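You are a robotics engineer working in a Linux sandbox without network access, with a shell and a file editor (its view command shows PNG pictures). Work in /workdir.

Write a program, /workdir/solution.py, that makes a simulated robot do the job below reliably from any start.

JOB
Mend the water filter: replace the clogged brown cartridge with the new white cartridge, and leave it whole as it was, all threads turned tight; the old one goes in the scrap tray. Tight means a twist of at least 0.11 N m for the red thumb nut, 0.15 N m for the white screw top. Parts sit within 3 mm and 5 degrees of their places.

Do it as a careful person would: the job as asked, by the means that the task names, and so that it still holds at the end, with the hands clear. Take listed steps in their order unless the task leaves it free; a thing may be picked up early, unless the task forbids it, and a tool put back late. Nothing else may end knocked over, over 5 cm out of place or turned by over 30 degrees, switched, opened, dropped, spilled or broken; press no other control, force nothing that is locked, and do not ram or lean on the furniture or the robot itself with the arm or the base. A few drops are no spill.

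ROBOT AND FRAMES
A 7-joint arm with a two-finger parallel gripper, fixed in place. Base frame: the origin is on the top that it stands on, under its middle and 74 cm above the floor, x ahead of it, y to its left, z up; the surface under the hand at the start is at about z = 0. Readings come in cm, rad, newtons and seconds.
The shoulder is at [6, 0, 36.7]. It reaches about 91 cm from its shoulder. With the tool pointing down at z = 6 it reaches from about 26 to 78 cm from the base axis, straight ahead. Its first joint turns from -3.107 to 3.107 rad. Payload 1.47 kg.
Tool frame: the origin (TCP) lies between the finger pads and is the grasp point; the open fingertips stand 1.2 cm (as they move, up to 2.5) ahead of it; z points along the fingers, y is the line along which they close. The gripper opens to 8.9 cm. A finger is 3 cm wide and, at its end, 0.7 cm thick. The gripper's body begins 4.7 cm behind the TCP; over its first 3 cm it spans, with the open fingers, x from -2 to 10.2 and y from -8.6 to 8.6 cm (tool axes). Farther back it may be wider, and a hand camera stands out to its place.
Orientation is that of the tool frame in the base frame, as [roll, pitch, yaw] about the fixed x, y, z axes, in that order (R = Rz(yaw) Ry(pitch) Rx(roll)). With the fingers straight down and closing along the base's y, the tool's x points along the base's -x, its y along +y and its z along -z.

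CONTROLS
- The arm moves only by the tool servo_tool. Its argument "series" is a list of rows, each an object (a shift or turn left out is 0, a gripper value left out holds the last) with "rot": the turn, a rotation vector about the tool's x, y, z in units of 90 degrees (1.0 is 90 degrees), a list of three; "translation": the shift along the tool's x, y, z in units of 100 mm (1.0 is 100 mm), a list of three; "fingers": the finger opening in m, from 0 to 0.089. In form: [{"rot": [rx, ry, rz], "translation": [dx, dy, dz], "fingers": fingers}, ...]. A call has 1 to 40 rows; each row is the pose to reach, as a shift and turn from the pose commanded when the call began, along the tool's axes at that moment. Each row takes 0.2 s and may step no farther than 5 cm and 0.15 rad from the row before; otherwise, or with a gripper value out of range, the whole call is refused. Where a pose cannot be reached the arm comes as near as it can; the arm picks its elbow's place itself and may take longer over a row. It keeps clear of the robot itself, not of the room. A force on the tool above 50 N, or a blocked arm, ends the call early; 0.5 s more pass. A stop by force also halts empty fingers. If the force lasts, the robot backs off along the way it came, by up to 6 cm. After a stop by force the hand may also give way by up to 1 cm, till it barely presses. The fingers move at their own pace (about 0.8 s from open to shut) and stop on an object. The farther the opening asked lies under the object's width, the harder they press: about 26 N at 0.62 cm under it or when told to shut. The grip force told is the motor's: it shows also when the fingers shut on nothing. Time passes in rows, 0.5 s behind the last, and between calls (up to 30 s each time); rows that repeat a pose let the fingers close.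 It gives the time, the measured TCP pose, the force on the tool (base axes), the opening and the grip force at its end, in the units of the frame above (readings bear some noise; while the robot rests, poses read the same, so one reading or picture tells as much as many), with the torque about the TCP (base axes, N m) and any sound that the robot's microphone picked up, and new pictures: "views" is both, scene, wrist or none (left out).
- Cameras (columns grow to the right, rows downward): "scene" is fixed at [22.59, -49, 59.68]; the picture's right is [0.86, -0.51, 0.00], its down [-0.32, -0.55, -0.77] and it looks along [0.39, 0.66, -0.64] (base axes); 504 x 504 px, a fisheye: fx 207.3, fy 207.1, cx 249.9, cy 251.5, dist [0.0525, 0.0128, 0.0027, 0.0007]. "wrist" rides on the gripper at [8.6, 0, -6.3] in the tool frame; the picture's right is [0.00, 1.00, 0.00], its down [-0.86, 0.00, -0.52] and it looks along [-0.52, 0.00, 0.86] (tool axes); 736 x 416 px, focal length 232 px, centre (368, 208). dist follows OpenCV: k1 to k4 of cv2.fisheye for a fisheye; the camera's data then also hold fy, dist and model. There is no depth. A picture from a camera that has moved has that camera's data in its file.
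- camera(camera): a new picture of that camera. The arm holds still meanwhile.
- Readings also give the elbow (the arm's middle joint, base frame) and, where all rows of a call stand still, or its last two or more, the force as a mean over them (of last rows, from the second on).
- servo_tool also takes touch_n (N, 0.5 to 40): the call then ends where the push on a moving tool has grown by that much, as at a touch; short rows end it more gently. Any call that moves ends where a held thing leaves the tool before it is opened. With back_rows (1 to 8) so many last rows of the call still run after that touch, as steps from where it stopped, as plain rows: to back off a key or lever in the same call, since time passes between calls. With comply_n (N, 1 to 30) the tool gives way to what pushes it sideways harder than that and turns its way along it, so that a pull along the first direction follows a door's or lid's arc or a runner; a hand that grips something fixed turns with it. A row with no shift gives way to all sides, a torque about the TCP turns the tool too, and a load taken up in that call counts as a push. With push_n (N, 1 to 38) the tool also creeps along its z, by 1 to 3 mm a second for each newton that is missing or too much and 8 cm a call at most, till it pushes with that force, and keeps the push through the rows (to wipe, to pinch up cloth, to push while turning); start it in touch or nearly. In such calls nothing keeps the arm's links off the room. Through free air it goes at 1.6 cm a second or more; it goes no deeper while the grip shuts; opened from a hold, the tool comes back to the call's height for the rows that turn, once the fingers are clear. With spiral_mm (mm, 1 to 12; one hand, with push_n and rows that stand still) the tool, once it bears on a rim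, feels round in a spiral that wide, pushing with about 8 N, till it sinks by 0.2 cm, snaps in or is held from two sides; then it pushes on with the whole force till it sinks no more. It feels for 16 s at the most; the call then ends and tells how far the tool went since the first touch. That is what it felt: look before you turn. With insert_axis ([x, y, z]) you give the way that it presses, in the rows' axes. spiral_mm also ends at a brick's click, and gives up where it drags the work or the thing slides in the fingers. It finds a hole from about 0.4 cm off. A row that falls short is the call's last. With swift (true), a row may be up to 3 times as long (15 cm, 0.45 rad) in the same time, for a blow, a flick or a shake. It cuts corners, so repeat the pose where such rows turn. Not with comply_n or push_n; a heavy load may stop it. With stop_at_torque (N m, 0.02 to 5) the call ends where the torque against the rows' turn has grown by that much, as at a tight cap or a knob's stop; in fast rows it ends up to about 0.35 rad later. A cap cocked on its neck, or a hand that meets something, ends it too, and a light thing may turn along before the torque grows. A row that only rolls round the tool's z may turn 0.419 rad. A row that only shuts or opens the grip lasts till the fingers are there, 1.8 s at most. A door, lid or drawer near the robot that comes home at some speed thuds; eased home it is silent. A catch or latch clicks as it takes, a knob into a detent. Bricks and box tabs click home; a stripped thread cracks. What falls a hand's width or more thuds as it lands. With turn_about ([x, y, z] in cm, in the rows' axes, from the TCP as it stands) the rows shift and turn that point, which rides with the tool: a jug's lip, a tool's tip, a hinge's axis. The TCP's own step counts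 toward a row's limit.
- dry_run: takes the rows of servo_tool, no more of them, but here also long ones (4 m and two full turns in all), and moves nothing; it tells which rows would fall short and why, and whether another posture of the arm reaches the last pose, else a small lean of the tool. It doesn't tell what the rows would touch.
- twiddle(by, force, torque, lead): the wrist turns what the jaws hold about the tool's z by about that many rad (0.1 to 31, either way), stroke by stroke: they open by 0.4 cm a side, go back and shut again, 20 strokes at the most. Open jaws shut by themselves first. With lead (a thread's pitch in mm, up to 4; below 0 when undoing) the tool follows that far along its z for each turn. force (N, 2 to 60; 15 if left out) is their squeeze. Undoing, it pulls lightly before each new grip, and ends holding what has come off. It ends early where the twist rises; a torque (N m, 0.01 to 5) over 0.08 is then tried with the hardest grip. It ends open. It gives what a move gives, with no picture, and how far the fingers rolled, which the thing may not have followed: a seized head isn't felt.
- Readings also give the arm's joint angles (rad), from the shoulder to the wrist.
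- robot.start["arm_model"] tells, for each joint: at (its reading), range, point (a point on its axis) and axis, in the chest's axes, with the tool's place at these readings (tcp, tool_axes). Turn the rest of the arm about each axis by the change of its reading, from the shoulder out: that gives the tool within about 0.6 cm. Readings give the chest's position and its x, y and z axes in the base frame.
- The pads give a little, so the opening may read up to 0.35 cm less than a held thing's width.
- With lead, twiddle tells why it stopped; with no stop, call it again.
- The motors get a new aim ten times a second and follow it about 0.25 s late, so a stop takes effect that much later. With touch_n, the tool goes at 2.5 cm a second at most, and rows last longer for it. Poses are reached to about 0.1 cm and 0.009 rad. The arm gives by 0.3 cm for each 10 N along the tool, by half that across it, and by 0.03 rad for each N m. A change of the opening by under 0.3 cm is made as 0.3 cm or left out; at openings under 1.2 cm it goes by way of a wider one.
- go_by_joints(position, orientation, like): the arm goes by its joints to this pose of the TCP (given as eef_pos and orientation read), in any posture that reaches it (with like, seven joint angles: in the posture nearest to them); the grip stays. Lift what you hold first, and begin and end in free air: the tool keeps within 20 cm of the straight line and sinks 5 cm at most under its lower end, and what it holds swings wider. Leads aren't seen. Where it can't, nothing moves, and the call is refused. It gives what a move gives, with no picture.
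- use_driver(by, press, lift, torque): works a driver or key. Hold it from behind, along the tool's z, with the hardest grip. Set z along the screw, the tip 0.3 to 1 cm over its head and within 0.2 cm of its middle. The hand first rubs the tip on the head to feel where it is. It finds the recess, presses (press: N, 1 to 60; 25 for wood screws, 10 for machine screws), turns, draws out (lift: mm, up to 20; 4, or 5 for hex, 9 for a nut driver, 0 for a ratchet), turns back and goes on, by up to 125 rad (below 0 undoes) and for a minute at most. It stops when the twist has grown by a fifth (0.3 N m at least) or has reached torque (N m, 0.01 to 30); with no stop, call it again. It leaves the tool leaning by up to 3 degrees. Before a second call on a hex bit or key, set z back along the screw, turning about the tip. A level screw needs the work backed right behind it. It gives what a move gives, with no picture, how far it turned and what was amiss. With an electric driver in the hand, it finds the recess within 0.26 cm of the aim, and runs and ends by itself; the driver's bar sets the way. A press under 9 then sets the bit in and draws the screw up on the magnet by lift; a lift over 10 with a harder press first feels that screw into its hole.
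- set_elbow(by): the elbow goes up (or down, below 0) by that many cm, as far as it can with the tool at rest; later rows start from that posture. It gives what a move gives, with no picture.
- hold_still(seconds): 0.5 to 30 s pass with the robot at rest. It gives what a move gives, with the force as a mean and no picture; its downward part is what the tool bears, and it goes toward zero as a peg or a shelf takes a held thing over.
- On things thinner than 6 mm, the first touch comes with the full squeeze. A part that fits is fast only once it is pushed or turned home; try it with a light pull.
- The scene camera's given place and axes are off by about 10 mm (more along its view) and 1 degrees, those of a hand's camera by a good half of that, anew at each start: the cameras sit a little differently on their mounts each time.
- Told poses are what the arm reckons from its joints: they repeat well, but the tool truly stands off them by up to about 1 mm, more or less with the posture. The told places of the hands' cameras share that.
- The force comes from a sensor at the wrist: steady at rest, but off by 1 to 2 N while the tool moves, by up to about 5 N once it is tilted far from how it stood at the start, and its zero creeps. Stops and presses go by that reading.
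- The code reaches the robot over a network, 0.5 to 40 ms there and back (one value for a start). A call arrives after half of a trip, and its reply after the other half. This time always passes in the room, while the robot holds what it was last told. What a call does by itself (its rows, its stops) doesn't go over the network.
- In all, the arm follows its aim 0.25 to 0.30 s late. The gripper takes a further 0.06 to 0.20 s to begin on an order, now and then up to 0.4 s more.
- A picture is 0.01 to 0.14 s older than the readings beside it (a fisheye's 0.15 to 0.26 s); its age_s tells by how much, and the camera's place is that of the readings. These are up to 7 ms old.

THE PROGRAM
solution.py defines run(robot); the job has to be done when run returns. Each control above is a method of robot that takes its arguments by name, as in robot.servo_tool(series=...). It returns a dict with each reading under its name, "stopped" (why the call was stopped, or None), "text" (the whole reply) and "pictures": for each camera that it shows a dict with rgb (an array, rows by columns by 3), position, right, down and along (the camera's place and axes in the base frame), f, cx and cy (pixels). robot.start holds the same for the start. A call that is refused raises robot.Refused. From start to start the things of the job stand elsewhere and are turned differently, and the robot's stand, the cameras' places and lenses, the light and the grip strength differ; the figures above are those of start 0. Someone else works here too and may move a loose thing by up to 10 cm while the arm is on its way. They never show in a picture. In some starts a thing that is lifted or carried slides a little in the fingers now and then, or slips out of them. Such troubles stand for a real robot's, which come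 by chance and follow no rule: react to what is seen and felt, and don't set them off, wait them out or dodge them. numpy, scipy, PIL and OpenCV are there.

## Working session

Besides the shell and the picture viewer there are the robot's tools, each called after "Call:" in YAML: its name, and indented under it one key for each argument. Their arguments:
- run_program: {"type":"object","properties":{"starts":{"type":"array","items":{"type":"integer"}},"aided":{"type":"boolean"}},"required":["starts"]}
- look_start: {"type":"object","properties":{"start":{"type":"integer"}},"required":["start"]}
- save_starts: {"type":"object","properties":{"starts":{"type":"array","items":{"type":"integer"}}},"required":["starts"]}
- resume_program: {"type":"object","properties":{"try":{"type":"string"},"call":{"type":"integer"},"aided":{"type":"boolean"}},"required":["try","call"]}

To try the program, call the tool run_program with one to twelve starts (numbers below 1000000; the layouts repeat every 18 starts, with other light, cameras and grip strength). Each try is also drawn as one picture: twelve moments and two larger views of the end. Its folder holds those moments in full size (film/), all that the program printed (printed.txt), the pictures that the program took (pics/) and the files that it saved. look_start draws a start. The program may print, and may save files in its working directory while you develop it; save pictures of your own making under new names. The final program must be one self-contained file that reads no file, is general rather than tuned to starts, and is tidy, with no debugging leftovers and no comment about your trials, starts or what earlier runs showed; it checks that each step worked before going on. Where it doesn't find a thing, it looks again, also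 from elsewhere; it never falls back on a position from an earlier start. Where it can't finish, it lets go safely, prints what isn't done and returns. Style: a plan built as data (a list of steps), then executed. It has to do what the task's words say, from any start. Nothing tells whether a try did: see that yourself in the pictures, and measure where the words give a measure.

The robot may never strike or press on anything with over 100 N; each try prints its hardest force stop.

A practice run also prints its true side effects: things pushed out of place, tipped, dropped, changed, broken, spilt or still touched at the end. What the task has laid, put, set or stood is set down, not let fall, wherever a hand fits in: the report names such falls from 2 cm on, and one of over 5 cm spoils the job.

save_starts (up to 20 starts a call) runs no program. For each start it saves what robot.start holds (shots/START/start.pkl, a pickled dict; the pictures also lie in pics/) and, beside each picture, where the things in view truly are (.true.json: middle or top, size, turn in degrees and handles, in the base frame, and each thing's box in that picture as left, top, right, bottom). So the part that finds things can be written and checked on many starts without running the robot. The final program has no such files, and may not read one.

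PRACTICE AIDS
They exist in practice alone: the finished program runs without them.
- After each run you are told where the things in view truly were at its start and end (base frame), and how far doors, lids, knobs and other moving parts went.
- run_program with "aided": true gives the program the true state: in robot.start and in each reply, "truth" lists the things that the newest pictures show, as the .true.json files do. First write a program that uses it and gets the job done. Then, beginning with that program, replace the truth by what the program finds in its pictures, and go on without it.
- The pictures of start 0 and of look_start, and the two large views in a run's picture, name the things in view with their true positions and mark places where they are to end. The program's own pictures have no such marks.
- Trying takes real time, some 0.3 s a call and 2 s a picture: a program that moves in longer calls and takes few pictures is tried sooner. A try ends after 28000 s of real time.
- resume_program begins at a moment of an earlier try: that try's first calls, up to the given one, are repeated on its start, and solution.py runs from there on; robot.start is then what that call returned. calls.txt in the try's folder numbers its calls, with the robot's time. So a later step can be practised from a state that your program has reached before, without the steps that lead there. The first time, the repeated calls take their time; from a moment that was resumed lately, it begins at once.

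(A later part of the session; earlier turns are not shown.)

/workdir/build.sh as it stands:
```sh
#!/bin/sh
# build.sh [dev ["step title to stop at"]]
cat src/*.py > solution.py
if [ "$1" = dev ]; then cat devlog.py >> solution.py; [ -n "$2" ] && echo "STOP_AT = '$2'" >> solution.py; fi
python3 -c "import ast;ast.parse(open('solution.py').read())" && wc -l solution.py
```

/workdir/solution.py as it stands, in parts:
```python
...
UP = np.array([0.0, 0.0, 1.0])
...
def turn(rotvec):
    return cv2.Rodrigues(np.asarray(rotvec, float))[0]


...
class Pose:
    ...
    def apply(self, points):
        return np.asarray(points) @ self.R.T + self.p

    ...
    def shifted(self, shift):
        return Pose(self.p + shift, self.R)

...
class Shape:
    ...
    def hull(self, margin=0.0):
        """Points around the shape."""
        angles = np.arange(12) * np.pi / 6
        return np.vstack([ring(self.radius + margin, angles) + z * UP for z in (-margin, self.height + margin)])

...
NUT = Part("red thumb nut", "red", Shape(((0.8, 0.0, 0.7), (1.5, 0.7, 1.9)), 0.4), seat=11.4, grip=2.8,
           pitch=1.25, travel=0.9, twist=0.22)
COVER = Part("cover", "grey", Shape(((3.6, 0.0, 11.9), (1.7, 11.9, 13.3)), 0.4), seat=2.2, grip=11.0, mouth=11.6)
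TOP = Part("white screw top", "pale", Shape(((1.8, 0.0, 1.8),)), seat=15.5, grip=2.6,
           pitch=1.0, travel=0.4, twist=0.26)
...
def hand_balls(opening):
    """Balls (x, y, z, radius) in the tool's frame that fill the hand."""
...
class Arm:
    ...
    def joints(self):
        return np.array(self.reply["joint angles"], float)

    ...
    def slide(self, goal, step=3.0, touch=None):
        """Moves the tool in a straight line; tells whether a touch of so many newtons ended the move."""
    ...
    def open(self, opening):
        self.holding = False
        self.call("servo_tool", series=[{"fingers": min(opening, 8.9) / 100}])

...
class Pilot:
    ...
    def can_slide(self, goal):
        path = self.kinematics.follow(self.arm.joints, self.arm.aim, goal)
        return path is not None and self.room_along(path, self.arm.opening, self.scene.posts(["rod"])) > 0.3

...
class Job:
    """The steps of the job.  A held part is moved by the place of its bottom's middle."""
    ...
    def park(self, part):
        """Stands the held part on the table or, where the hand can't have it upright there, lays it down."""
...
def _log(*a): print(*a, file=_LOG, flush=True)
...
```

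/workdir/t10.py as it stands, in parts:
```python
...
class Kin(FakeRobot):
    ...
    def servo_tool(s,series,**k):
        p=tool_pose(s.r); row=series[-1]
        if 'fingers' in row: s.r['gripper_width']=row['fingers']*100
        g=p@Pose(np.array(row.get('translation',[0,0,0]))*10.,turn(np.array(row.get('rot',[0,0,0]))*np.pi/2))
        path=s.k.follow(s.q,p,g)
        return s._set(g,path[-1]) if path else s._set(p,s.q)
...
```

View /workdir/v/a.png

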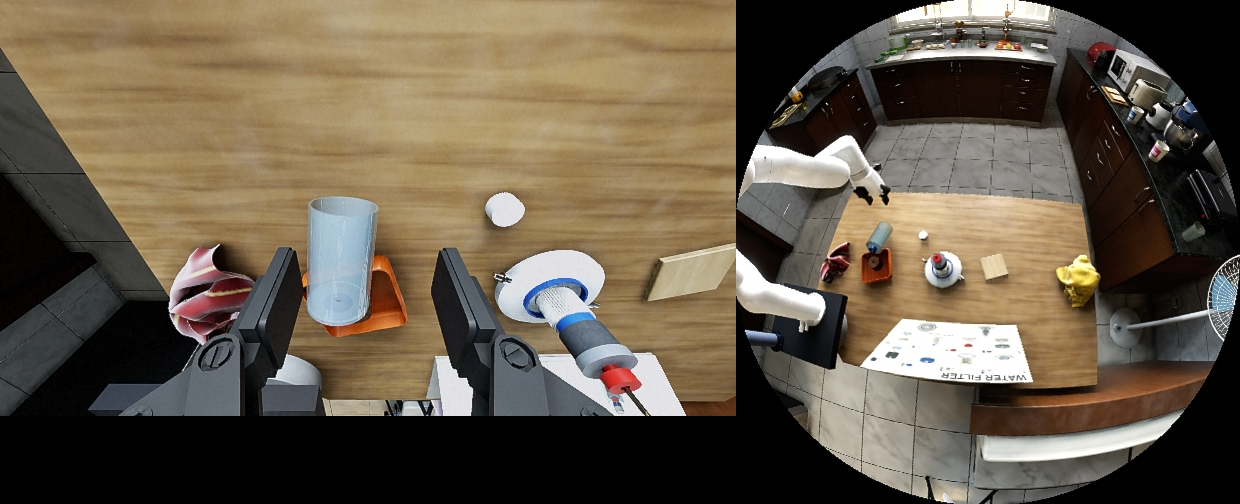

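```bash
cd /workdir; cat devlog.py; cat src/f_table.py
```

```text
# ======== dev logging (not part of the solution)
import pickle as _pk, time as _tm, traceback as _tb
np.set_printoptions(precision=2, suppress=True, linewidth=250)
_LOG = open("log.txt", "w"); _REPLIES = []; _ST = {"n": 0, "truth": {}, "job": None}
_NAMES = {OLD: "clogged brown cartridge", NEW: "new white cartridge", COVER: "filter cover"}
def _log(*a): print(*a, file=_LOG, flush=True)
def _true(part):
    t = _ST["truth"].get(_NAMES.get(part, getattr(part, "name", part)))
    return None if t is None else (np.array(t["centre"]), t["tilt"])
_call = Arm.call
def _dcall(self, control, **kw):
    try:
        return _call(self, control, **kw)
    finally:
        r = self.reply; _ST["n"] += 1
        extra = [x[:200] for x in r["text"].split("\n") if x.split(":")[0] not in ("time_s", "eef_pos", "orientation", "contact_force", "ft_torque", "gripper_width", "gripper_force", "joint angles", "elbow", "chest position", "chest axes", "truth") and not x.startswith(("mean force", "picture"))]
        if "views" in kw:
            _ST["truth"] = {t["name"]: t for t in r.get("truth", [])}
            j = _ST["job"]
            _REPLIES.append({k: v for k, v in r.items() if k != "pictures"} | {"n": _ST["n"], "holding": self.holding, "step": _ST.get("step"), "error": (j.eyes.camera.error.p, j.eyes.camera.error.R), "wood": j.eyes.camera.wood})
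            _log(f"   #{_ST['n']} pic{len(_REPLIES)} t={r['time_s']}")
        else:
            _log(f"   #{_ST['n']} {control[:5]} t={r['time_s']} p={np.array(r['eef_pos'])} F={np.array(r['contact_force'])} w={r['gripper_width']} g={r['gripper_force']}", f"q={self.joints}" if control != "servo_tool" else "", "touch" if "touch_n" in kw else "", *extra)
Arm.call = _dcall
_fp = fit_pose
def fit_pose(*a, **k):
    p, s = _fp(*a, **k); _ST.setdefault("sup", []).append(round(s, 2)); return p, s
_fo = fit_outline
def fit_outline(*a, **k):
    v, s = _fo(*a, **k); _ST["fo"] = s; return v, s
def _wrap(cls, name, tell):
    f = getattr(cls, name)
    def g(self, *a, **k):
        _ST["sup"] = []; t0 = _tm.process_time()
        out = f(self, *a, **k)
        try: _log(f" {name}", tell(self, out, *a), _ST["sup"], f"cpu{_tm.process_time() - t0:.1f}")
        except Exception as e: _log(f" {name} logfail {e!r}")
        return out
    setattr(cls, name, g)
def _err(p, part):
    t = _true(part); return "" if t is None else f"err={p - t[0]} tilt={t[1]}"
def _tilt(pose): return round(float(np.degrees(np.arccos(np.clip(pose.R[2, 2], -1, 1)))), 1)
def _loose(s, out, part, *a):
    return f"{part.name} {out} " + (f"{s.scene.middle(part)} mytilt={_tilt(s.scene.loose[part])} {_err(s.scene.middle(part), part)}" if out else f"true={_true(part)}")
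_wrap(Eyes, "calibrate", lambda s, out: f"{len(out)} {s.camera.error.p} {np.degrees(turn_between(np.eye(3), s.camera.error.R))} sup={_ST['fo']:.2f} {s.scene.filter} {_err(s.scene.filter + 8.3 * UP, 'water filter base')}")
_wrap(Eyes, "find_base", lambda s, out, *a: "NONE" if out is None else f"{out} {_err(out + 8.3 * UP, 'water filter base')}")
_wrap(Eyes, "clings", lambda s, out, view, part, lift: f"{part.name} {out} lift={lift:.2f} " + (f"true up={_true(part)[0][2] - part.seat - part.shape.height / 2:.1f}" if _true(part) else ""))
_wrap(Eyes, "sight_tray", lambda s, out, *a: f"{out} {s.scene.tray} {_err(s.scene.tray + 1.5 * UP, 'scrap tray')}")
_wrap(Eyes, "examine", _loose); _wrap(Eyes, "sight", _loose)
_wrap(Eyes, "height_on_rod", lambda s, out, view, part, *a: f"{part.name} {out} seat={part.seat} true={_true(part)}")
def _hold(s, out, view, part, hold):
    if out is None: return f"{part.name} NONE true={_true(part)}"
    e = part.grasp(0) @ out; e0 = part.grasp(0) @ hold; m = (view.tool @ out).apply(part.shape.height / 2 * UP)
    return f"{part.name} dev={e.p} pitch={np.degrees(np.arcsin(e.R[0, 2])):.1f} was={e0.p} {np.degrees(np.arcsin(e0.R[0, 2])):.1f} mytilt={_tilt(view.tool @ out)} {_err(m, part)}"
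_wrap(Eyes, "find_hold", _hold)
_wrap(Pilot, "approach", lambda s, out, *a: "NONE" if out is None else f"{out.p} head={bearing(out.R[:, 0]):.2f}")
_wrap(Job, "lower", lambda s, out, place, exp: f"{place} exp={exp:.2f} -> {out}")
_attempt = attempt
def attempt(job, title, step, part):
    _ST["job"] = job; _ST["step"] = title; _log("==", title)
    def logged(job, part):
        try: step(job, part)
        except Trouble as t: _log("!! TROUBLE", t); raise
    if title == globals().get("STOP_AT"): raise SystemExit
    return _attempt(job, title, logged, part)
_run = run
def run(robot):
    try: _run(robot)
    except SystemExit: pass
    except Exception: _log(_tb.format_exc()); print(_tb.format_exc()[-600:])
    finally: _pk.dump(_REPLIES, open("replies.pkl", "wb"))


# ---------------------------------------------------------------- the table and what stands on it

class Table:
    """A map of the table in 1 cm cells, from the places where the pictures show bare wood."""

    CORNER = np.array([-60.0, -95.0, 0.0])
    SIZE = (155, 191, 45)
    TALLEST = 28

    def __init__(self, views):
        self.views = views
        self.open_parts = [view.open_part(0.4) for view in views]
        self.cells = np.moveaxis(np.indices(self.SIZE[:2] + (1,))[..., 0], 0, -1) + self.CORNER
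        self.bare = self.count("wood", [0])[..., 0] > min(1.5, len(views) / 2)
        self.room = None

    def count(self, colour, heights):
        """In how many pictures each cell, at each of these heights, is in line with this colour (None: any)."""
        points = self.cells[:, :, None] + np.multiply.outer(heights, UP)
        return sum((look_up(open_part if colour is None else open_part * view.colour(colour), view.project(points))
                    for view, open_part in zip(self.views, self.open_parts)), np.zeros(points.shape[:-1]))

    def share(self, colour, height):
        return self.count(colour, [height])[..., 0] / np.maximum(self.count(None, [height])[..., 0], 1)

    @staticmethod
    def round_mean(layer, inner, outer):
        distance = np.hypot(*np.mgrid[-12:13, -12:13])
        kernel = ((distance >= inner) & (distance <= outer)).astype(np.float32)
        return cv2.filter2D(layer.astype(np.float32), -1, kernel / kernel.sum(), borderType=cv2.BORDER_CONSTANT)

    def peaks(self, score, least, spacing, most=4):
        """The places of a score's highest peaks."""
        score, places = score.copy(), []
        while score.max() > least and len(places) < most:
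            near = apart(self.cells, self.cells.reshape(-1, 3)[score.argmax()]) < spacing
            crest = near & (score > 0.85 * score.max())
            places.append(np.average(self.cells[crest], axis=0, weights=score[crest]))
            score[near] = 0
        return places

    def island(self, colour, height, face, around):
        """How much each place looks like a face (inner and outer radius) of this colour with bare table around."""
        share = self.share(colour, height)
        return self.round_mean(share, *face) * (1.15 - self.round_mean(self.bare, 0, face[1])) \
            * self.round_mean(self.bare * (1 - share), *around) ** 2

    def carve(self, known):
        """Works out how far each place is from what stands on the table, apart from the known cells."""
        unseen = self.count("wood", np.arange(0, self.TALLEST, 2)) < 0.7
        solid = np.zeros(self.SIZE, bool)
        solid[..., :self.TALLEST] = np.repeat(np.logical_and.accumulate(unseen, axis=-1), 2, axis=-1)
        solid[known] = False
        self.room = ndimage.distance_transform_edt(~solid).astype(np.float32)

    def room_at(self, points):
        return ndimage.map_coordinates(self.room, (points - self.CORNER).T, order=1, mode="nearest") - 0.5


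def hand_balls(opening):
    """Balls (x, y, z, radius) in the tool's frame that fill the hand."""
    half, tip = opening / 2, fingertip(opening)
    finger = np.array([[-0.9, half + 0.4, tip - 0.6, 0.6], [0.9, half + 0.4, tip - 0.6, 0.6],
                       [0, half + 0.3, tip - 2.3, 1.4], [0, half + 1.2, tip - 4.8, 1.8],
                       [0, half + 2.1, -6.0, 2.0], [0, 2.5, -8.5, 3.3], [8.9, 0.9, -7.3, 2.2]])
    body = [[5.5, 0, -9.5, 2.8], [0, 0, -12, 5.5], [0, 0, -18, 5.0], [0, 0, -24, 5.5], [7.6, 0, -24.7, 6.0]]
    return np.vstack([finger, finger * [1, -1, 1, 1], body])


class Scene:
    """Where things are, and how much room the hand has among them."""

    STAND_MIDDLE, STAND_HALF = np.array([0.0, 4.8, 0.0]), np.array([13.3, 17.2, 8.6])
    COLUMN = (6.0, 0.0, 6.5, 44.0)

    def __init__(self):
        self.table = self.filter = self.tray = None
        self.stack = {part: part.seat for part in (OLD, SPACER, CARBON, PLATE, NUT, COVER, TOP)}
        self.loose = {}
        self.shunned = []  # places that proved bad for setting parts down

    def middle(self, part):
        return self.loose[part].apply(part.shape.height / 2 * UP)

    def off_stand(self, points):
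        return np.linalg.norm(np.maximum(np.abs(points - self.STAND_MIDDLE) - self.STAND_HALF, 0), axis=-1)

    def posts(self, ignore=()):
        """The known things as upright cylinders (x, y, radius, height)."""
        posts = [self.COLUMN]
        if self.filter is not None:
            posts.append((*self.filter[:2], 9.6, 1.4))
            if "rod" not in ignore:
                posts.append((*self.filter[:2], 3.9, 17.4))
        if self.tray is not None and "tray" not in ignore:
            posts.append((*self.tray[:2], 8.6, 3.0))
        for part, pose in self.loose.items():
            if part not in ignore:
                hull, middle = pose.apply(part.shape.hull()), self.middle(part)
                posts.append((*middle[:2], np.linalg.norm((hull - middle)[:, :2], axis=1).max(), hull[:, 2].max()))
        return np.array(posts)

    def chart(self, views):
        """Maps the table anew; the stand and the known things are left to their own shapes."""
        table = Table(views)
        known = self.off_stand(table.cells) < 5
        for x, y, radius, _ in self.posts():
            known |= apart(table.cells, (x, y)) < radius + 1.5
        table.carve(known)
        self.table = table

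    def room(self, centres, radii, posts):
        """The least gap between these balls and the things around."""
        aside = np.linalg.norm(centres[:, None, :2] - posts[:, :2], axis=-1) - posts[:, 2]
        off_posts = np.hypot(np.maximum(aside, 0), np.maximum(centres[:, 2:] - posts[:, 3], 0)).min(1)
        off_rest = centres[:, 2] - Table.TALLEST if self.table is None else self.table.room_at(centres)
        return (np.min([off_posts, off_rest, self.off_stand(centres)], axis=0) - radii).min()
```

```bash
cd /workdir; cat src/e_view.py; cat ed.py
```

```text
# ---------------------------------------------------------------- pictures

def tool_pose(reply):
    return Pose(np.array(reply["eef_pos"], float), Rotation.from_euler("xyz", reply["orientation"]).as_matrix())


def fingertip(opening):
    """How far the fingertips stand ahead of the tool point."""
    return np.sqrt(5.5 ** 2 - (opening / 2 - 0.9) ** 2) - 2.93


def box_corners(*spans):
    return np.array(np.meshgrid(*spans), float).reshape(3, -1).T


def look_up(image, pixels):
    """The image's values at these pixels, zero outside of it."""
    flat = np.clip(pixels.reshape(-1, 2), -9, 9999).astype(np.float32)
    padded = np.resize(flat, (len(flat) // 1024 + 1, 1024, 2))
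    values = cv2.remap(image, padded, None, cv2.INTER_LINEAR).reshape((-1,) + image.shape[2:])
    return values[:len(flat)].reshape(pixels.shape[:-1] + image.shape[2:])


class Camera:
    """What is learnt about the hand camera: how it sits on its mount, and how the table looks to it."""

    def __init__(self):
        self.error = Pose(np.zeros(3), np.eye(3))
        self.wood = (34.0, 0.47)

    def learn_colours(self, views):
        colours = np.vstack([view.hsv[:240:4, ::4].reshape(-1, 3) for view in views])
        hue, saturation, value = colours.T
        woody = (hue > 24) & (hue < 46) & (saturation > 0.3) & (saturation < 0.72) & (value > 0.2)
        if woody.any():
            self.wood = tuple(np.median(colours[woody, :2], axis=0))


class View:
    """A picture of the hand camera."""

    def __init__(self, reply, camera):
        picture = reply["pictures"]["wrist"]
        self.camera = camera
        self.tool, self.opening = tool_pose(reply), reply["gripper_width"]
        self.told = Pose(np.array(picture["position"], float),
                         np.column_stack([picture[axis] for axis in ("right", "down", "along")]))
        self.focal, self.middle = picture["f"], np.array([picture["cx"], picture["cy"]]) - 0.5
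        self.rgb = cv2.GaussianBlur(np.asarray(picture["rgb"], np.float32) / 255, (0, 0), 0.7)
        self.hsv = cv2.cvtColor(cv2.GaussianBlur(self.rgb, (0, 0), 0.8), cv2.COLOR_RGB2HSV)
        self.in_the_way = []

    @property
    def eye(self):
        return self.told @ self.camera.error

    def pixels(self, points):
        """Where points that are given in the camera's frame lie in the picture."""
        depth = points[..., 2:]
        return np.where(depth > 0.5, self.middle + self.focal * points[..., :2] / np.maximum(depth, 0.5), -99)

    def project(self, points):
        return self.pixels(self.eye.local(points))

    def open_part(self, margin=0.1):
        """1 where neither the gripper nor what is in the way covers the picture."""
        mask = np.zeros(self.rgb.shape[:2], np.float32)
        mask[2:-14, 2:-2] = 1
        inner, tip, edge = self.opening / 2 - margin, fingertip(self.opening) + margin, 1.5 + margin
        solids = list(self.in_the_way)
        for side in (-1, 1):
            finger = box_corners([-edge, edge], side * np.array([inner, inner + 0.9 + 2 * margin]), [tip - 5.5, tip])
            linkage = np.vstack([box_corners([-edge, edge], side * (inner + np.array([0.3, 2.8])), [tip - 3.8]),
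                                 box_corners([-edge, edge], side * np.array([1.5, 8.6]), [-6.5])])
            solids += [self.tool.apply(finger), self.tool.apply(linkage)]
        for solid in solids:
            cv2.fillConvexPoly(mask, cv2.convexHull(np.round(self.project(solid)).astype(np.int32)), 0)
        return mask

    def colour(self, name):
        """1 where the picture has this colour."""
        hue, saturation, value = np.moveaxis(self.hsv, -1, 0)
        wood_hue, wood_saturation = self.camera.wood
        tint = 0.2 * (np.abs(hue - 210) < 40)  # the grey and the dark parts are bluish
        hues, saturations, values = {
            "wood": ((wood_hue - 5.5, wood_hue + 6.5), (max(0.27, wood_saturation - 0.18), wood_saturation + 0.25), (0.08, 1)),
            "white": ((0, 360), (0, 0.24), (0.4, 1)),
            "pale": ((0, 360), (0, 0.3), (0.4, 1)),
            "grey": ((0, 360), (0, 0.3 + tint), (0.28, 1)),
            "dark": ((0, 360), (0, 0.4 + tint), (0, 0.55)),
            "orange": ((5, wood_hue - 8), (0.6, 1), (0.25, 1)),
            "shiny orange": ((3, wood_hue - 7), (0.3, 1), (0.12, 1)),
            "brown": ((5, wood_hue - 3), (0.4, 1), (0.05, 1)),
            "red": ((-20, 9), (0.35, 1), (0.15, 1)),
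            "blue": ((195, 245), (0.35, 1), (0.15, 1))}[name]
        hue = (hue - hues[0]) % 360 + hues[0]
        return np.all([(low <= channel) & (channel <= high + 1e-3) for channel, (low, high)
                       in ((hue, hues), (saturation, saturations), (value, values))], axis=0).astype(np.float32)

    def has_colour(self, part, pose):
        """Tells whether the picture has a part's colour within its outline."""
        middle = part.shape.height / 2 * UP
        pixels = self.project(pose.apply(middle + 0.6 * (part.shape.hull() - middle)))
        seen = look_up(self.open_part(), pixels)
        return look_up(self.colour(part.colour), pixels) @ seen > 0.3 * seen.sum()

    def edge_field(self, blur):
        """The strength of the picture's edges, as a vector at twice the angle of their normal."""
        across, down = (cv2.Sobel(self.rgb, cv2.CV_32F, *order, scale=0.125) for order in ((1, 0), (0, 1)))
        field = np.dstack([(across ** 2 - down ** 2).sum(-1), 2 * (across * down).sum(-1)])
        field = cv2.GaussianBlur(field, (0, 0), blur)
        return field / (np.linalg.norm(field, axis=-1, keepdims=True) + 0.02 ** 2) * self.open_part()[..., None]

    def trace(self, shape, pose, spacing):
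        """The outline of a shape that is posed in the camera's frame: its points, their pixels and normals."""
        points, tangents = shape.outline(pose.inverse().p, spacing * np.linalg.norm(pose.p) / self.focal)
        pixels = self.pixels(pose.apply(points))
        return points, pixels, unit(self.pixels(pose.apply(points + 0.01 * tangents)) - pixels)[:, ::-1] * [1, -1]

    def likeness(self, field, shape, pose, shifts):
        """How well the edges bear out the shape at this pose, moved by each of the shifts."""
        eye = self.eye
        pose = eye.inverse() @ pose
        points, _, normals = self.trace(shape, pose, 5)
        doubled = np.column_stack([normals[:, 0] ** 2 - normals[:, 1] ** 2, 2 * normals[:, 0] * normals[:, 1]])
        found = look_up(field, self.pixels(pose.apply(points) + (shifts @ eye.R)[:, None]))
        agreement = np.maximum((found * doubled).sum(-1), 0)
        return (agreement ** 3 / np.maximum((found ** 2).sum(-1), 1e-6)).sum(1) / max(len(points), 1)

    def edges(self, shape, pose, reach):
        """The outline's points in view, the edge pixels found for them, the normals there and the edges' strengths."""
        points, pixels, normals = self.trace(shape, pose, 3)
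        offsets = np.arange(-reach - 1, reach + 1.1, 0.5)
        lines = pixels[:, None] + offsets[:, None] * normals[:, None]
        seen = look_up(self.open_part(), lines).min(1) > 0.5
        profiles = look_up(self.rgb, lines[seen])
        slopes = np.linalg.norm(profiles[:, 2:] - profiles[:, :-2], axis=-1)
        best = 1 + np.argmax(slopes[:, 1:-1] * np.exp(-0.7 * (offsets[2:-2] / reach) ** 2), axis=1)
        before, peak, after = (slopes[np.arange(len(best)), best + k] for k in (-1, 0, 1))
        fine = np.clip(0.25 * (after - before) / np.maximum(2 * peak - before - after, 1e-6), -0.5, 0.5)
        found = pixels[seen] + (offsets[best + 1] + fine)[:, None] * normals[seen]
        return points[seen], found, normals[seen], np.clip((peak - 0.01) / 0.04, 0, 1)


def fit_outline(views, shape, seen_as, count, reaches):
    """Fits some values so that the shape, at seen_as(values, view) in each camera's frame, lies on the edges.

    Gives the values and the share of the outline that the pictures bear out.
    """
    values = np.zeros(count)
    for reach in reaches:
        matches = [view.edges(shape, seen_as(values, view), reach) for view in views]
        strengths = np.concatenate([match[3] for match in matches])
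        if len(strengths) < 12:
            return values, 0.0

        def gaps(values):
            return np.concatenate([((view.pixels(seen_as(values, view).apply(points)) - found) * normals).sum(1)
                                   for view, (points, found, normals, _) in zip(views, matches)])

        values = least_squares(lambda values: np.r_[gaps(values) * strengths, 0.5 * values], values,
                               loss="cauchy", f_scale=0.25 * reach, xtol=1e-4, ftol=1e-4).x
    return values, float(np.mean(strengths * (np.abs(gaps(values)) < 1.2)))


def fit_pose(views, shape, pose, freedoms, reaches=(4, 2.5, 2)):
    """Fits a shape's pose along the freedoms (rows of shift and turn); gives it with its support."""
    values, support = fit_outline(views, shape, lambda values, view: view.eye.inverse() @ pose.nudged(values @ freedoms),
                                  len(freedoms), reaches)
    return pose.nudged(values @ freedoms), support


def search(views, shape, poses, shifts, keep=3):
    """The few best fitting out of these poses, each moved by each of the shifts."""
    fields = [view.edge_field(1.5) for view in views]
    found = []
    for pose in poses:
        scores = sum(view.likeness(field, shape, pose, shifts) for view, field in zip(views, fields))
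        found.append((scores.max(), pose.shifted(shifts[scores.argmax()])))
    return [pose for _, pose in sorted(found, key=lambda pair: -pair[0])[:keep]]


def square(radius, step):
    """Level shifts on a square grid."""
    line = np.arange(-round(radius / step), round(radius / step) + 1) * step
    return box_corners(line, line, [0])
def sub(f, a, b):
    s = open(f).read(); assert s.count(a) == 1, (f, s.count(a), a); open(f, 'w').write(s.replace(a, b))
def span(f, a, b, new):
    """replaces from the start of a to the start of b"""
    s = open(f).read(); i = s.index(a); j = s.index(b, i) if b else len(s); open(f, 'w').write(s[:i] + new + s[j:])
D, V, T, A, H, J = ('src/' + n + '.py' for n in ('d_things', 'e_view', 'f_table', 'g_arm', 'h_eyes', 'i_job'))
```

```bash
cd /workdir; cat > inject.py <<'E'

# ======== dev: forced topples (not part of the solution)
_DONE = set()
_pick = Job.pick
def _ipick(self, part):
    _pick(self, part)
    if part in _DONE or part not in TOPPLE or not _ST["step"].startswith(("fit", "screw")): return
    _DONE.add(part)
    arm = self.arm
    rng = np.random.default_rng(int(abs(arm.joints.sum()) * 1000))
    for sign in rng.permutation([1, -1]):
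        angle = TOPPLE[part] * sign
        if part.lean: angle = abs(angle) if False else angle
        R = turn(angle * arm.aim.R[:, 1])
        hold_R = R @ arm.aim.R
        goal = Pose(arm.aim.p, hold_R)
        low = (goal @ self.hold).apply(part.shape.hull())[:, 2].min()
        goal = goal.shifted((2.0 - low) * UP)
        balls = hand_balls(part.width + 2.2); z = (goal.apply(balls[:, :3])[:, 2] - balls[:, 3]).min()
        goal = goal.shifted(max(0.5 - z, 0) * UP)
        if self.pilot.can_slide(goal): break
    else:
        _log("INJECT impossible", part.name); return
    arm.slide(goal); _log("INJECT", part.name, angle, self.bottom)
    arm.robot.servo_tool(series=[{"fingers": min(part.width + 1.0, 8.9) / 100}])
    arm.slide(goal.shifted(5 * UP))
Job.pick = _ipick
_att2 = attempt
def attempt(job, title, step, part):
    ok = _att2(job, title, step, part)
    if not ok:
        print("FAILED", title)
        if job.arm.holding:
            try: job.park(part)
            except Trouble: job.arm.open(8.9)
    return ok or part is not None
ATTEMPTS = 3
E
./build.sh dev; cat inject.py >> solution.py; cat >> solution.py <<'E'
TOPPLE = {COVER: 0.65, NUT: 0.8, TOP: 0.9}
PLAN = [PLAN[i] for i in (0, 1, 2, 3, 12, 13, 14, 15)]
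E
```

```text
1609 solution.py
```

Call:
run_program:
  starts: [36,37,38,39]
  aided: true

```text
start 36: the program ran to its end; ended at 954 s after 245 calls; force stops 0; side effects: none; picture: runs/035_start36/film.png
truly, at the start (base frame, cm): water filter base middle [25.7, -40.6, 8.3], turned -84.0 degrees; new white cartridge middle [22.5, -14.0, 2.8], turned -95.0 degrees; carbon block middle [25.7, -40.6, 8.8], turned -84.0 degrees; pressure plate middle [25.7, -40.6, 10.8], turned -84.0 degrees; filter cover middle [25.7, -40.6, 8.9], turned -84.0 degrees; red thumb nut middle [25.7, -40.6, 12.3], turned -84.0 degrees; white screw top middle [25.7, -40.6, 16.4], turned -84.0 degrees; clogged brown cartridge middle [25.7, -40.6, 4.2], turned -84.0 degrees; filter scrap top [25.0, -65.1, 0.4], turned -119.0 degrees; water filter leaflet middle [49.3, -31.3, 13.3], turned -101.0 degrees; cartridge board middle [23.4, -14.8, 0.4], turned -90.0 degrees
truly, at the end (base frame, cm): water filter base middle [25.6, -40.6, 8.3], turned -84.0 degrees; new white cartridge middle [22.5, -14.0, 2.8], turned -95.0 degrees; carbon block middle [25.7, -40.5, 8.8], turned -84.0 degrees; pressure plate middle [25.7, -40.5, 10.8], turned -84.0 degrees; red thumb nut middle [25.6, -40.6, 12.3], turned -124.0 degrees; white screw top middle [25.6, -40.6, 16.4], turned -57.0 degrees; clogged brown cartridge middle [25.7, -40.5, 4.2], turned -84.0 degrees; filter scrap top [25.0, -65.1, 0.4], turned -119.0 degrees; water filter leaflet middle [49.3, -31.3, 13.3], turned -101.0 degrees; scrap tray middle [25.0, -65.1, 1.5], turned -119.0 degrees; cartridge board middle [23.4, -14.8, 0.4], turned -90.0 degrees
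fit the cover: the part slipped out of the fingers
fit the cover: the hand has no room at the cover
fit the cover: the hand has no room at the cover
FAILED fit the cover
screw the top tight: the part slipped out of the fingers
The filter is mended.

start 37: the program ran to its end; ended at 793 s after 229 calls; force stops 0; side effects: none; picture: runs/035_start37/film.png
truly, at the start (base frame, cm): water filter base middle [18.2, 31.3, 8.3], turned 64.0 degrees; new white cartridge middle [25.6, 11.3, 2.8], turned 3.0 degrees; blue spacer middle [18.2, 31.3, 6.7], turned 64.0 degrees; carbon block middle [18.2, 31.3, 8.8], turned 64.0 degrees; pressure plate middle [18.2, 31.3, 10.8], turned 64.0 degrees; filter cover middle [18.2, 31.3, 8.9], turned 64.0 degrees; red thumb nut middle [18.2, 31.3, 12.3], turned 64.0 degrees; white screw top middle [18.2, 31.3, 16.4], turned 64.0 degrees; clogged brown cartridge middle [18.2, 31.3, 4.2], turned 64.0 degrees; filter scrap top [27.1, 52.3, 0.4], turned 84.0 degrees; cartridge board middle [29.2, 12.8, 0.4], turned 87.0 degrees
truly, at the end (base frame, cm): water filter base middle [18.2, 31.3, 8.3], turned 64.0 degrees; new white cartridge middle [25.6, 11.3, 2.8], turned 3.0 degrees; carbon block middle [18.2, 31.3, 8.8], turned 64.0 degrees; pressure plate middle [18.2, 31.3, 10.8], turned 64.0 degrees; filter cover middle [18.3, 31.3, 8.9], turned 27.0 degrees; white screw top middle [18.2, 31.3, 16.4], turned 56.0 degrees; clogged brown cartridge middle [18.2, 31.3, 4.2], turned 64.0 degrees; filter scrap top [27.1, 52.3, 0.4], turned 84.0 degrees; water filter leaflet middle [-5.3, 50.3, 13.3], turned 95.0 degrees; cartridge board middle [29.2, 12.8, 0.4], turned 87.0 degrees; scrap tray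 middle [27.1, 52.3, 1.5], turned 84.0 degrees
screw the thumb nut tight: the part slipped out of the fingers
screw the thumb nut tight: the hand has no room at the red thumb nut
screw the thumb nut tight: the hand has no room at the red thumb nut
FAILED screw the thumb nut tight
screw the top tight: the part slipped out of the fingers
The filter is mended.

start 38: the program ran to its end; ended at 885 s after 293 calls; force stops 0; side effects: none; picture: runs/035_start38/film.png
truly, at the start (base frame, cm): water filter base middle [34.0, -40.7, 8.3], turned -94.0 degrees; new white cartridge middle [24.0, -11.0, 2.6], turned 30.0 degrees; carbon block middle [34.0, -40.7, 8.8], turned -94.0 degrees; pressure plate middle [34.0, -40.7, 10.8], turned -94.0 degrees; filter cover middle [34.0, -40.7, 8.9], turned -94.0 degrees; red thumb nut middle [34.0, -40.7, 12.3], turned -94.0 degrees; white screw top middle [34.0, -40.7, 16.4], turned -94.0 degrees; clogged brown cartridge middle [34.0, -40.7, 4.2], turned -94.0 degrees; filter scrap top [21.4, -65.1, 0.4], turned -101.0 degrees; water filter leaflet middle [55.1, -29.0, 13.3], turned -93.0 degrees; cartridge board middle [21.9, -16.3, 0.4], turned -91.0 degrees
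truly, at the end (base frame, cm): water filter base middle [34.0, -40.7, 8.3], turned -94.0 degrees; new white cartridge middle [24.0, -11.0, 2.6], turned 30.0 degrees; carbon block middle [34.0, -40.7, 8.8], turned -94.0 degrees; pressure plate middle [34.0, -40.7, 10.8], turned -94.0 degrees; filter cover middle [4.0, -58.8, 6.7], turned -21.0 degrees; red thumb nut middle [46.2, -76.9, 1.5], turned 105.0 degrees; white screw top middle [34.0, -40.7, 16.4], turned 108.0 degrees; clogged brown cartridge middle [34.0, -40.7, 4.2], turned -94.0 degrees; filter scrap top [21.4, -65.1, 0.4], turned -101.0 degrees; water filter leaflet middle [55.1, -29.0, 13.3], turned -93.0 degrees; scrap tray middle [21.4, -65.1, 1.5], turned -101.0 degrees; cartridge board middle [21.9, -16.3, 0.4], turned -91.0 degrees
screw the thumb nut tight: the part slipped out of the fingers
screw the thumb nut tight: the hand has no room at the red thumb nut
screw the thumb nut tight: the hand has no room at the red thumb nut
FAILED screw the thumb nut tight
fit the cover: the part slipped out of the fingers
fit the cover: the part slipped out of the fingers
fit the cover: the cover was not gripped
FAILED fit the cover
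screw the top tight: the part slipped out of the fingers
The filter is mended.

start 39: the program ran to its end; ended at 1201 s after 373 calls; force stops 0; side effects: none; picture: runs/035_start39/film.png
truly, at the start (base frame, cm): water filter base middle [30.9, -38.9, 8.3], turned -83.0 degrees; new white cartridge middle [25.2, -11.4, 2.5], turned 170.0 degrees; carbon block middle [30.9, -38.9, 8.8], turned -83.0 degrees; pressure plate middle [30.9, -38.9, 10.8], turned -83.0 degrees; filter cover middle [30.9, -38.9, 8.9], turned -83.0 degrees; red thumb nut middle [30.9, -38.9, 12.3], turned -83.0 degrees; white screw top middle [30.9, -38.9, 16.4], turned -83.0 degrees; clogged brown cartridge middle [30.9, -38.9, 4.2], turned -83.0 degrees; filter scrap top [23.6, -64.3, 0.4], turned -62.0 degrees; water filter leaflet middle [53.4, -26.2, 13.3], turned -95.0 degrees; cartridge board middle [21.2, -17.1, 0.4], turned -96.0 degrees
truly, at the end (base frame, cm): water filter base middle [30.9, -38.9, 8.3], turned -83.0 degrees; new white cartridge middle [25.2, -11.4, 2.5], turned 170.0 degrees; carbon block middle [30.9, -38.9, 8.8], turned -83.0 degrees; pressure plate middle [30.9, -38.9, 10.8], turned -83.0 degrees; filter cover middle [30.8, -38.9, 8.9], turned 92.0 degrees; red thumb nut middle [30.9, -38.9, 12.3], turned -57.0 degrees; white screw top middle [30.9, -38.9, 16.4], turned -159.0 degrees; clogged brown cartridge middle [30.9, -38.9, 4.2], turned -83.0 degrees; filter scrap top [23.6, -64.3, 0.4], turned -62.0 degrees; water filter leaflet middle [53.4, -26.2, 13.3], turned -95.0 degrees; cartridge board middle [21.2, -17.1, 0.4], turned -96.0 degrees; scrap tray middle [23.6, -64.3, 1.5], turned -62.0 degrees
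screw the thumb nut tight: the part slipped out of the fingers
fit the cover: the cover was not gripped
fit the cover: the part slipped out of the fingers
screw the top tight: the part slipped out of the fingers
The filter is mended.
```

```bash
cd /workdir; ./build.sh dev; for s in 36 37 38 39; do echo "#### $s"; awk '/== screw the thumb/{f=1} f' runs/035_start$s/log.txt | grep -E "^==|INJECT|TROUBLE|examine|sight |approach NONE|find_hold|lower " | cut -c1-210 | awk '!/^ lower/' | head -48; done
```

```text
1609 solution.py
#### 36
== screw the thumb nut tight
 sight red thumb nut True [  6.2  -59.05   0.95] mytilt=0.0 err=[-0.    0.15 -0.05] tilt=0 [0.95] cpu0.1
INJECT impossible red thumb nut
 find_hold red thumb nut dev=[-0.12 -0.01 -0.1 ] pitch=0.4 was=[0.   0.   0.01] 0.1 mytilt=0.2 err=[-0.14  0.   -0.14] tilt=0 [0.99, 0.99, 0.99, 0.99] cpu0.2
== fit the cover
 sight cover True [ -2.08 -45.     6.65] mytilt=0.0 err=[ 0.02  0.1  -0.05] tilt=0 [0.94] cpu0.3
INJECT cover -0.65 [  3.31 -48.93   4.19]
!! TROUBLE the part slipped out of the fingers
 examine cover True [ -5.51 -46.99   3.66] mytilt=89.4 err=[0.09 0.11 0.06] tilt=90 [0.93, 0.73, 0.41, 0.3, 0.4] cpu0.4
 approach NONE [] cpu0.0
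 approach NONE [] cpu0.0
!! TROUBLE the hand has no room at the cover
 sight cover True [ -5.49 -46.98   3.66] mytilt=89.4 err=[0.11 0.12 0.06] tilt=90 [0.91] cpu0.1
 approach NONE [] cpu0.0
 approach NONE [] cpu0.0
!! TROUBLE the hand has no room at the cover
== screw the top tight
 sight white screw top True [ 14.14 -53.     0.9 ] mytilt=0.0 err=[0.04 0.1  0.  ] tilt=0 [0.9] cpu0.1
INJECT white screw top 0.9 [ 16.19 -52.98   3.42]
!! TROUBLE the part slipped out of the fingers
 examine white screw top True [ 18.1  -52.76   0.93] mytilt=0.8 err=[-0.    0.14  0.03] tilt=0 [0.89, 0.9, 0.9, 0.89, 0.6] cpu0.3
 find_hold white screw top dev=[ 0.12  0.   -0.03] pitch=-0.7 was=[-0.03  0.   -0.02] -0.1 mytilt=0.8 err=[0.02 0.11 0.03] tilt=1 [0.98, 0.9, 0.92, 0.94] cpu0.2
== lift the hand clear
#### 37
== screw the thumb nut tight
 sight red thumb nut True [45.77 37.14  0.95] mytilt=0.0 err=[-0.03  0.04 -0.05] tilt=0 [0.97] cpu0.2
INJECT red thumb nut 0.8 [47.   38.73  3.13]
!! TROUBLE the part slipped out of the fingers
 examine red thumb nut True [49.04 40.4   1.46] mytilt=89.4 err=[-0.06  0.   -0.04] tilt=90 [0.92, 0.68, 0.6, 0.62, 0.6] cpu0.4
 approach NONE [] cpu0.0
 approach NONE [] cpu0.0
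!! TROUBLE the hand has no room at the red thumb nut
 sight red thumb nut True [49.07 40.38  1.46] mytilt=89.4 err=[-0.03 -0.02 -0.04] tilt=90 [0.84] cpu0.1
 approach NONE [] cpu0.0
 approach NONE [] cpu0.0
!! TROUBLE the hand has no room at the red thumb nut
== fit the cover
 sight cover True [47.96 23.16  6.65] mytilt=0.0 err=[-0.04 -0.04 -0.05] tilt=0 [0.96] cpu0.1
INJECT impossible cover
 find_hold cover dev=[-0.02 -0.05 -0.06] pitch=-0.0 was=[-0.01  0.   -0.02] -0.2 mytilt=0.3 err=[ 0.02 -0.04 -0.05] tilt=0 [0.82, 0.81, 0.8, 0.55] cpu0.3
== screw the top tight
 sight white screw top True [35.95 40.98  0.9 ] mytilt=0.0 err=[-0.05 -0.02  0.  ] tilt=0 [0.86] cpu0.4
INJECT white screw top -0.9 [34.32 42.14  3.53]
!! TROUBLE the part slipped out of the fingers
 examine white screw top True [32.28 43.37  0.94] mytilt=0.4 err=[-0.02 -0.03  0.04] tilt=0 [0.87, 0.86, 0.86, 0.86, 0.85] cpu0.3
 find_hold white screw top dev=[0.11 0.02 0.05] pitch=-1.1 was=[-0.01  0.    0.03] 0.2 mytilt=1.1 err=[-0.02  0.04  0.04] tilt=0 [0.9, 0.92, 0.87, 0.81] cpu0.1
== lift the hand clear
#### 38
== screw the thumb nut tight
 sight red thumb nut True [ 36.07 -58.94   0.95] mytilt=0.0 err=[-0.03 -0.04 -0.05] tilt=0 [0.92] cpu0.1
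INJECT red thumb nut 0.8 [ 38.14 -59.     3.16]
!! TROUBLE the part slipped out of the fingers
 examine red thumb nut True [ 46.26 -76.88   1.59] mytilt=90.0 err=[0.06 0.02 0.09] tilt=90 [0.63, 0.87, 0.99, 0.66, 0.67] cpu0.3
 approach NONE [] cpu0.0
 approach NONE [] cpu0.0
!! TROUBLE the hand has no room at the red thumb nut
 sight red thumb nut True [ 46.23 -76.88   1.59] mytilt=90.0 err=[0.03 0.02 0.09] tilt=90 [0.99] cpu4.0
 approach NONE [] cpu0.0
 approach NONE [] cpu0.0
!! TROUBLE the hand has no room at the red thumb nut
== fit the cover
 sight cover True [  4.29 -44.79   6.65] mytilt=0.0 err=[-0.01  0.01 -0.05] tilt=0 [0.94] cpu0.4
INJECT cover -0.65 [ -2.39 -44.82   4.18]
!! TROUBLE the part slipped out of the fingers
 examine cover True [  6.82 -45.55   3.59] mytilt=90.0 err=[-0.08  0.05 -0.01] tilt=90 [0.91, 0.75, 0.39, 0.43, 0.36] cpu0.4
!! TROUBLE the part slipped out of the fingers
 examine cover True [  9.12 -47.76   3.59] mytilt=90.0 err=[-0.08  0.04 -0.01] tilt=90 [0.92, 0.74, 0.36, 0.35, 0.39] cpu0.4
 find_hold cover dev=[6.56 0.02 2.26] pitch=-38.5 was=[6.61 0.   2.2 ] -38.2 mytilt=0.4 err=[0.   0.06 0.02] tilt=0 [0.96, 0.96, 0.97, 0.6] cpu0.3
 sight cover True [  3.97 -48.99   6.65] mytilt=0.0 err=[-0.03  0.01 -0.05] tilt=0 [0.94] cpu0.3
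!! TROUBLE the cover was not gripped
== screw the top tight
 sight white screw top True [ 19.96 -51.06   0.9 ] mytilt=0.0 err=[-0.04  0.04  0.  ] tilt=0 [0.93] cpu0.1
INJECT white screw top 0.9 [ 20.02 -53.05   3.44]
!! TROUBLE the part slipped out of the fingers
 examine white screw top True [ 20.44 -54.81   0.9 ] mytilt=0.5 err=[-0.06 -0.01  0.  ] tilt=0 [0.9, 0.9, 0.89, 0.89, 0.9] cpu0.3
 find_hold white screw top dev=[-0.01 -0.02 -0.02] pitch=-0.8 was=[-0.04  0.    0.01] -0.1 mytilt=0.7 err=[-0.01 -0.01  0.01] tilt=0 [0.95, 0.91, 0.85, 0.87] cpu0.1
== lift the hand clear
#### 39
== screw the thumb nut tight
 sight red thumb nut True [ 13.98 -42.78   0.95] mytilt=0.0 err=[-0.02  0.02 -0.05] tilt=0 [0.93] cpu0.4
INJECT red thumb nut 0.8 [ 15.23 -41.12   3.14]
!! TROUBLE the part slipped out of the fingers
 examine red thumb nut True [ 15.96 -39.7    0.91] mytilt=19.1 err=[ 0.26  0.2  -0.29] tilt=41 [0.65, 0.65, 0.52, 0.63, 0.64] cpu0.4
 find_hold red thumb nut dev=[-0.92  0.03 -0.2 ] pitch=38.8 was=[ 0.04  0.   -0.17] -0.2 mytilt=39.1 err=[-0.22 -0.07 -0.61] tilt=60 [0.51, 0.88, 0.87, 0.87] cpu0.2
 find_hold red thumb nut dev=[-1.09  0.1   0.14] pitch=52.4 was=[-0.92  0.03 -0.2 ] 38.8 mytilt=13.7 err=[-0.05  0.18 -0.4 ] tilt=23 [0.84, 0.9, 0.9, 0.92] cpu0.1
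 find_hold red thumb nut dev=[-1.15  0.1   0.16] pitch=52.7 was=[-0.92  0.03 -0.2 ] 38.8 mytilt=52.8 err=[-0.29 -0.04 -0.43] tilt=60 [0.76, 0.92, 0.9, 0.86] cpu0.1
 find_hold red thumb nut dev=[-1.06  0.04  0.19] pitch=52.5 was=[-1.15  0.1   0.16] 52.7 mytilt=0.2 err=[ 0.13  0.13 -0.35] tilt=12 [0.92, 0.88, 0.95, 0.91] cpu0.1
 sight red thumb nut True [ 37.8  -55.03   0.95] mytilt=0.0 err=[ 0.   -0.03 -0.05] tilt=0 [0.97] cpu0.2
 find_hold red thumb nut dev=[-0.11 -0.01 -0.18] pitch=-0.2 was=[ 0.02  0.   -0.04] -0.0 mytilt=0.4 err=[-0.01  0.09 -0.19] tilt=1 [0.9, 0.56, 0.7, 0.69] cpu0.1
== fit the cover
 sight cover True [  0.02 -43.12   6.65] mytilt=0.0 err=[ 0.02 -0.02 -0.05] tilt=0 [0.96] cpu0.3
!! TROUBLE the cover was not gripped
 sight cover False true=(array([  0. , -50. ,   6.7]), 0) [0.17] cpu0.2
 examine cover True [  0.05 -50.09   6.65] mytilt=0.4 err=[ 0.05 -0.09 -0.05] tilt=0 [0.92, 0.91, 0.48, 0.92, 0.87] cpu0.5
INJECT cover 0.65 [ -5.61 -46.66   4.19]
!! TROUBLE the part slipped out of the fingers
 examine cover True [  1.34 -52.62   3.54] mytilt=89.0 err=[ 0.04 -0.02 -0.06] tilt=90 [0.94, 0.79, 0.47, 0.37, 0.36] cpu0.5
 find_hold cover dev=[6.65 0.01 2.06] pitch=-38.8 was=[6.48 0.   2.19] -37.8 mytilt=0.9 err=[ 0.01  0.05 -0.05] tilt=1 [0.74, 0.79, 0.88, 0.72] cpu0.3
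 sight cover True [  2.07 -49.1    6.65] mytilt=0.0 err=[ 0.07 -0.1  -0.05] tilt=0 [0.94] cpu0.3
 find_hold cover dev=[-0.02 -0.01 -0.05] pitch=0.1 was=[-0.07  0.   -0.01] 0.2 mytilt=0.2 err=[ 0.03  0.02 -0.05] tilt=0 [0.8, 0.81, 0.8, 0.82] cpu0.3
== screw the top tight
 sight white screw top True [ 18.04 -51.01   0.9 ] mytilt=0.0 err=[-0.06 -0.01  0.  ] tilt=0 [0.88] cpu0.2
INJECT white screw top -0.9 [ 19.71 -52.13   3.48]
!! TROUBLE the part slipped out of the fingers
 examine white screw top True [ 21.74 -52.44   0.89] mytilt=0.4 err=[ 0.04 -0.04 -0.01] tilt=0 [0.92, 0.9, 0.91, 0.91, 0.91] cpu0.3
 find_hold white screw top dev=[-0.03 -0.01  0.03] pitch=-0.3 was=[-0.02  0.    0.02] 0.1 mytilt=0.6 err=[-0.01 -0.02  0.01] tilt=0 [0.97, 0.92, 0.84, 0.92] cpu0.1
== lift the hand clear
```

```bash
cd /workdir; ./build.sh; cp -r src src_035
tail -5 solution.py
```

```text
1536 solution.py
            except Trouble as trouble:
                print(f"letting go: {trouble}")
            print("Not done: " + "; ".join(entry[0] for entry in PLAN[index:]) + ".")
            return
    print("The filter is mended.")
```

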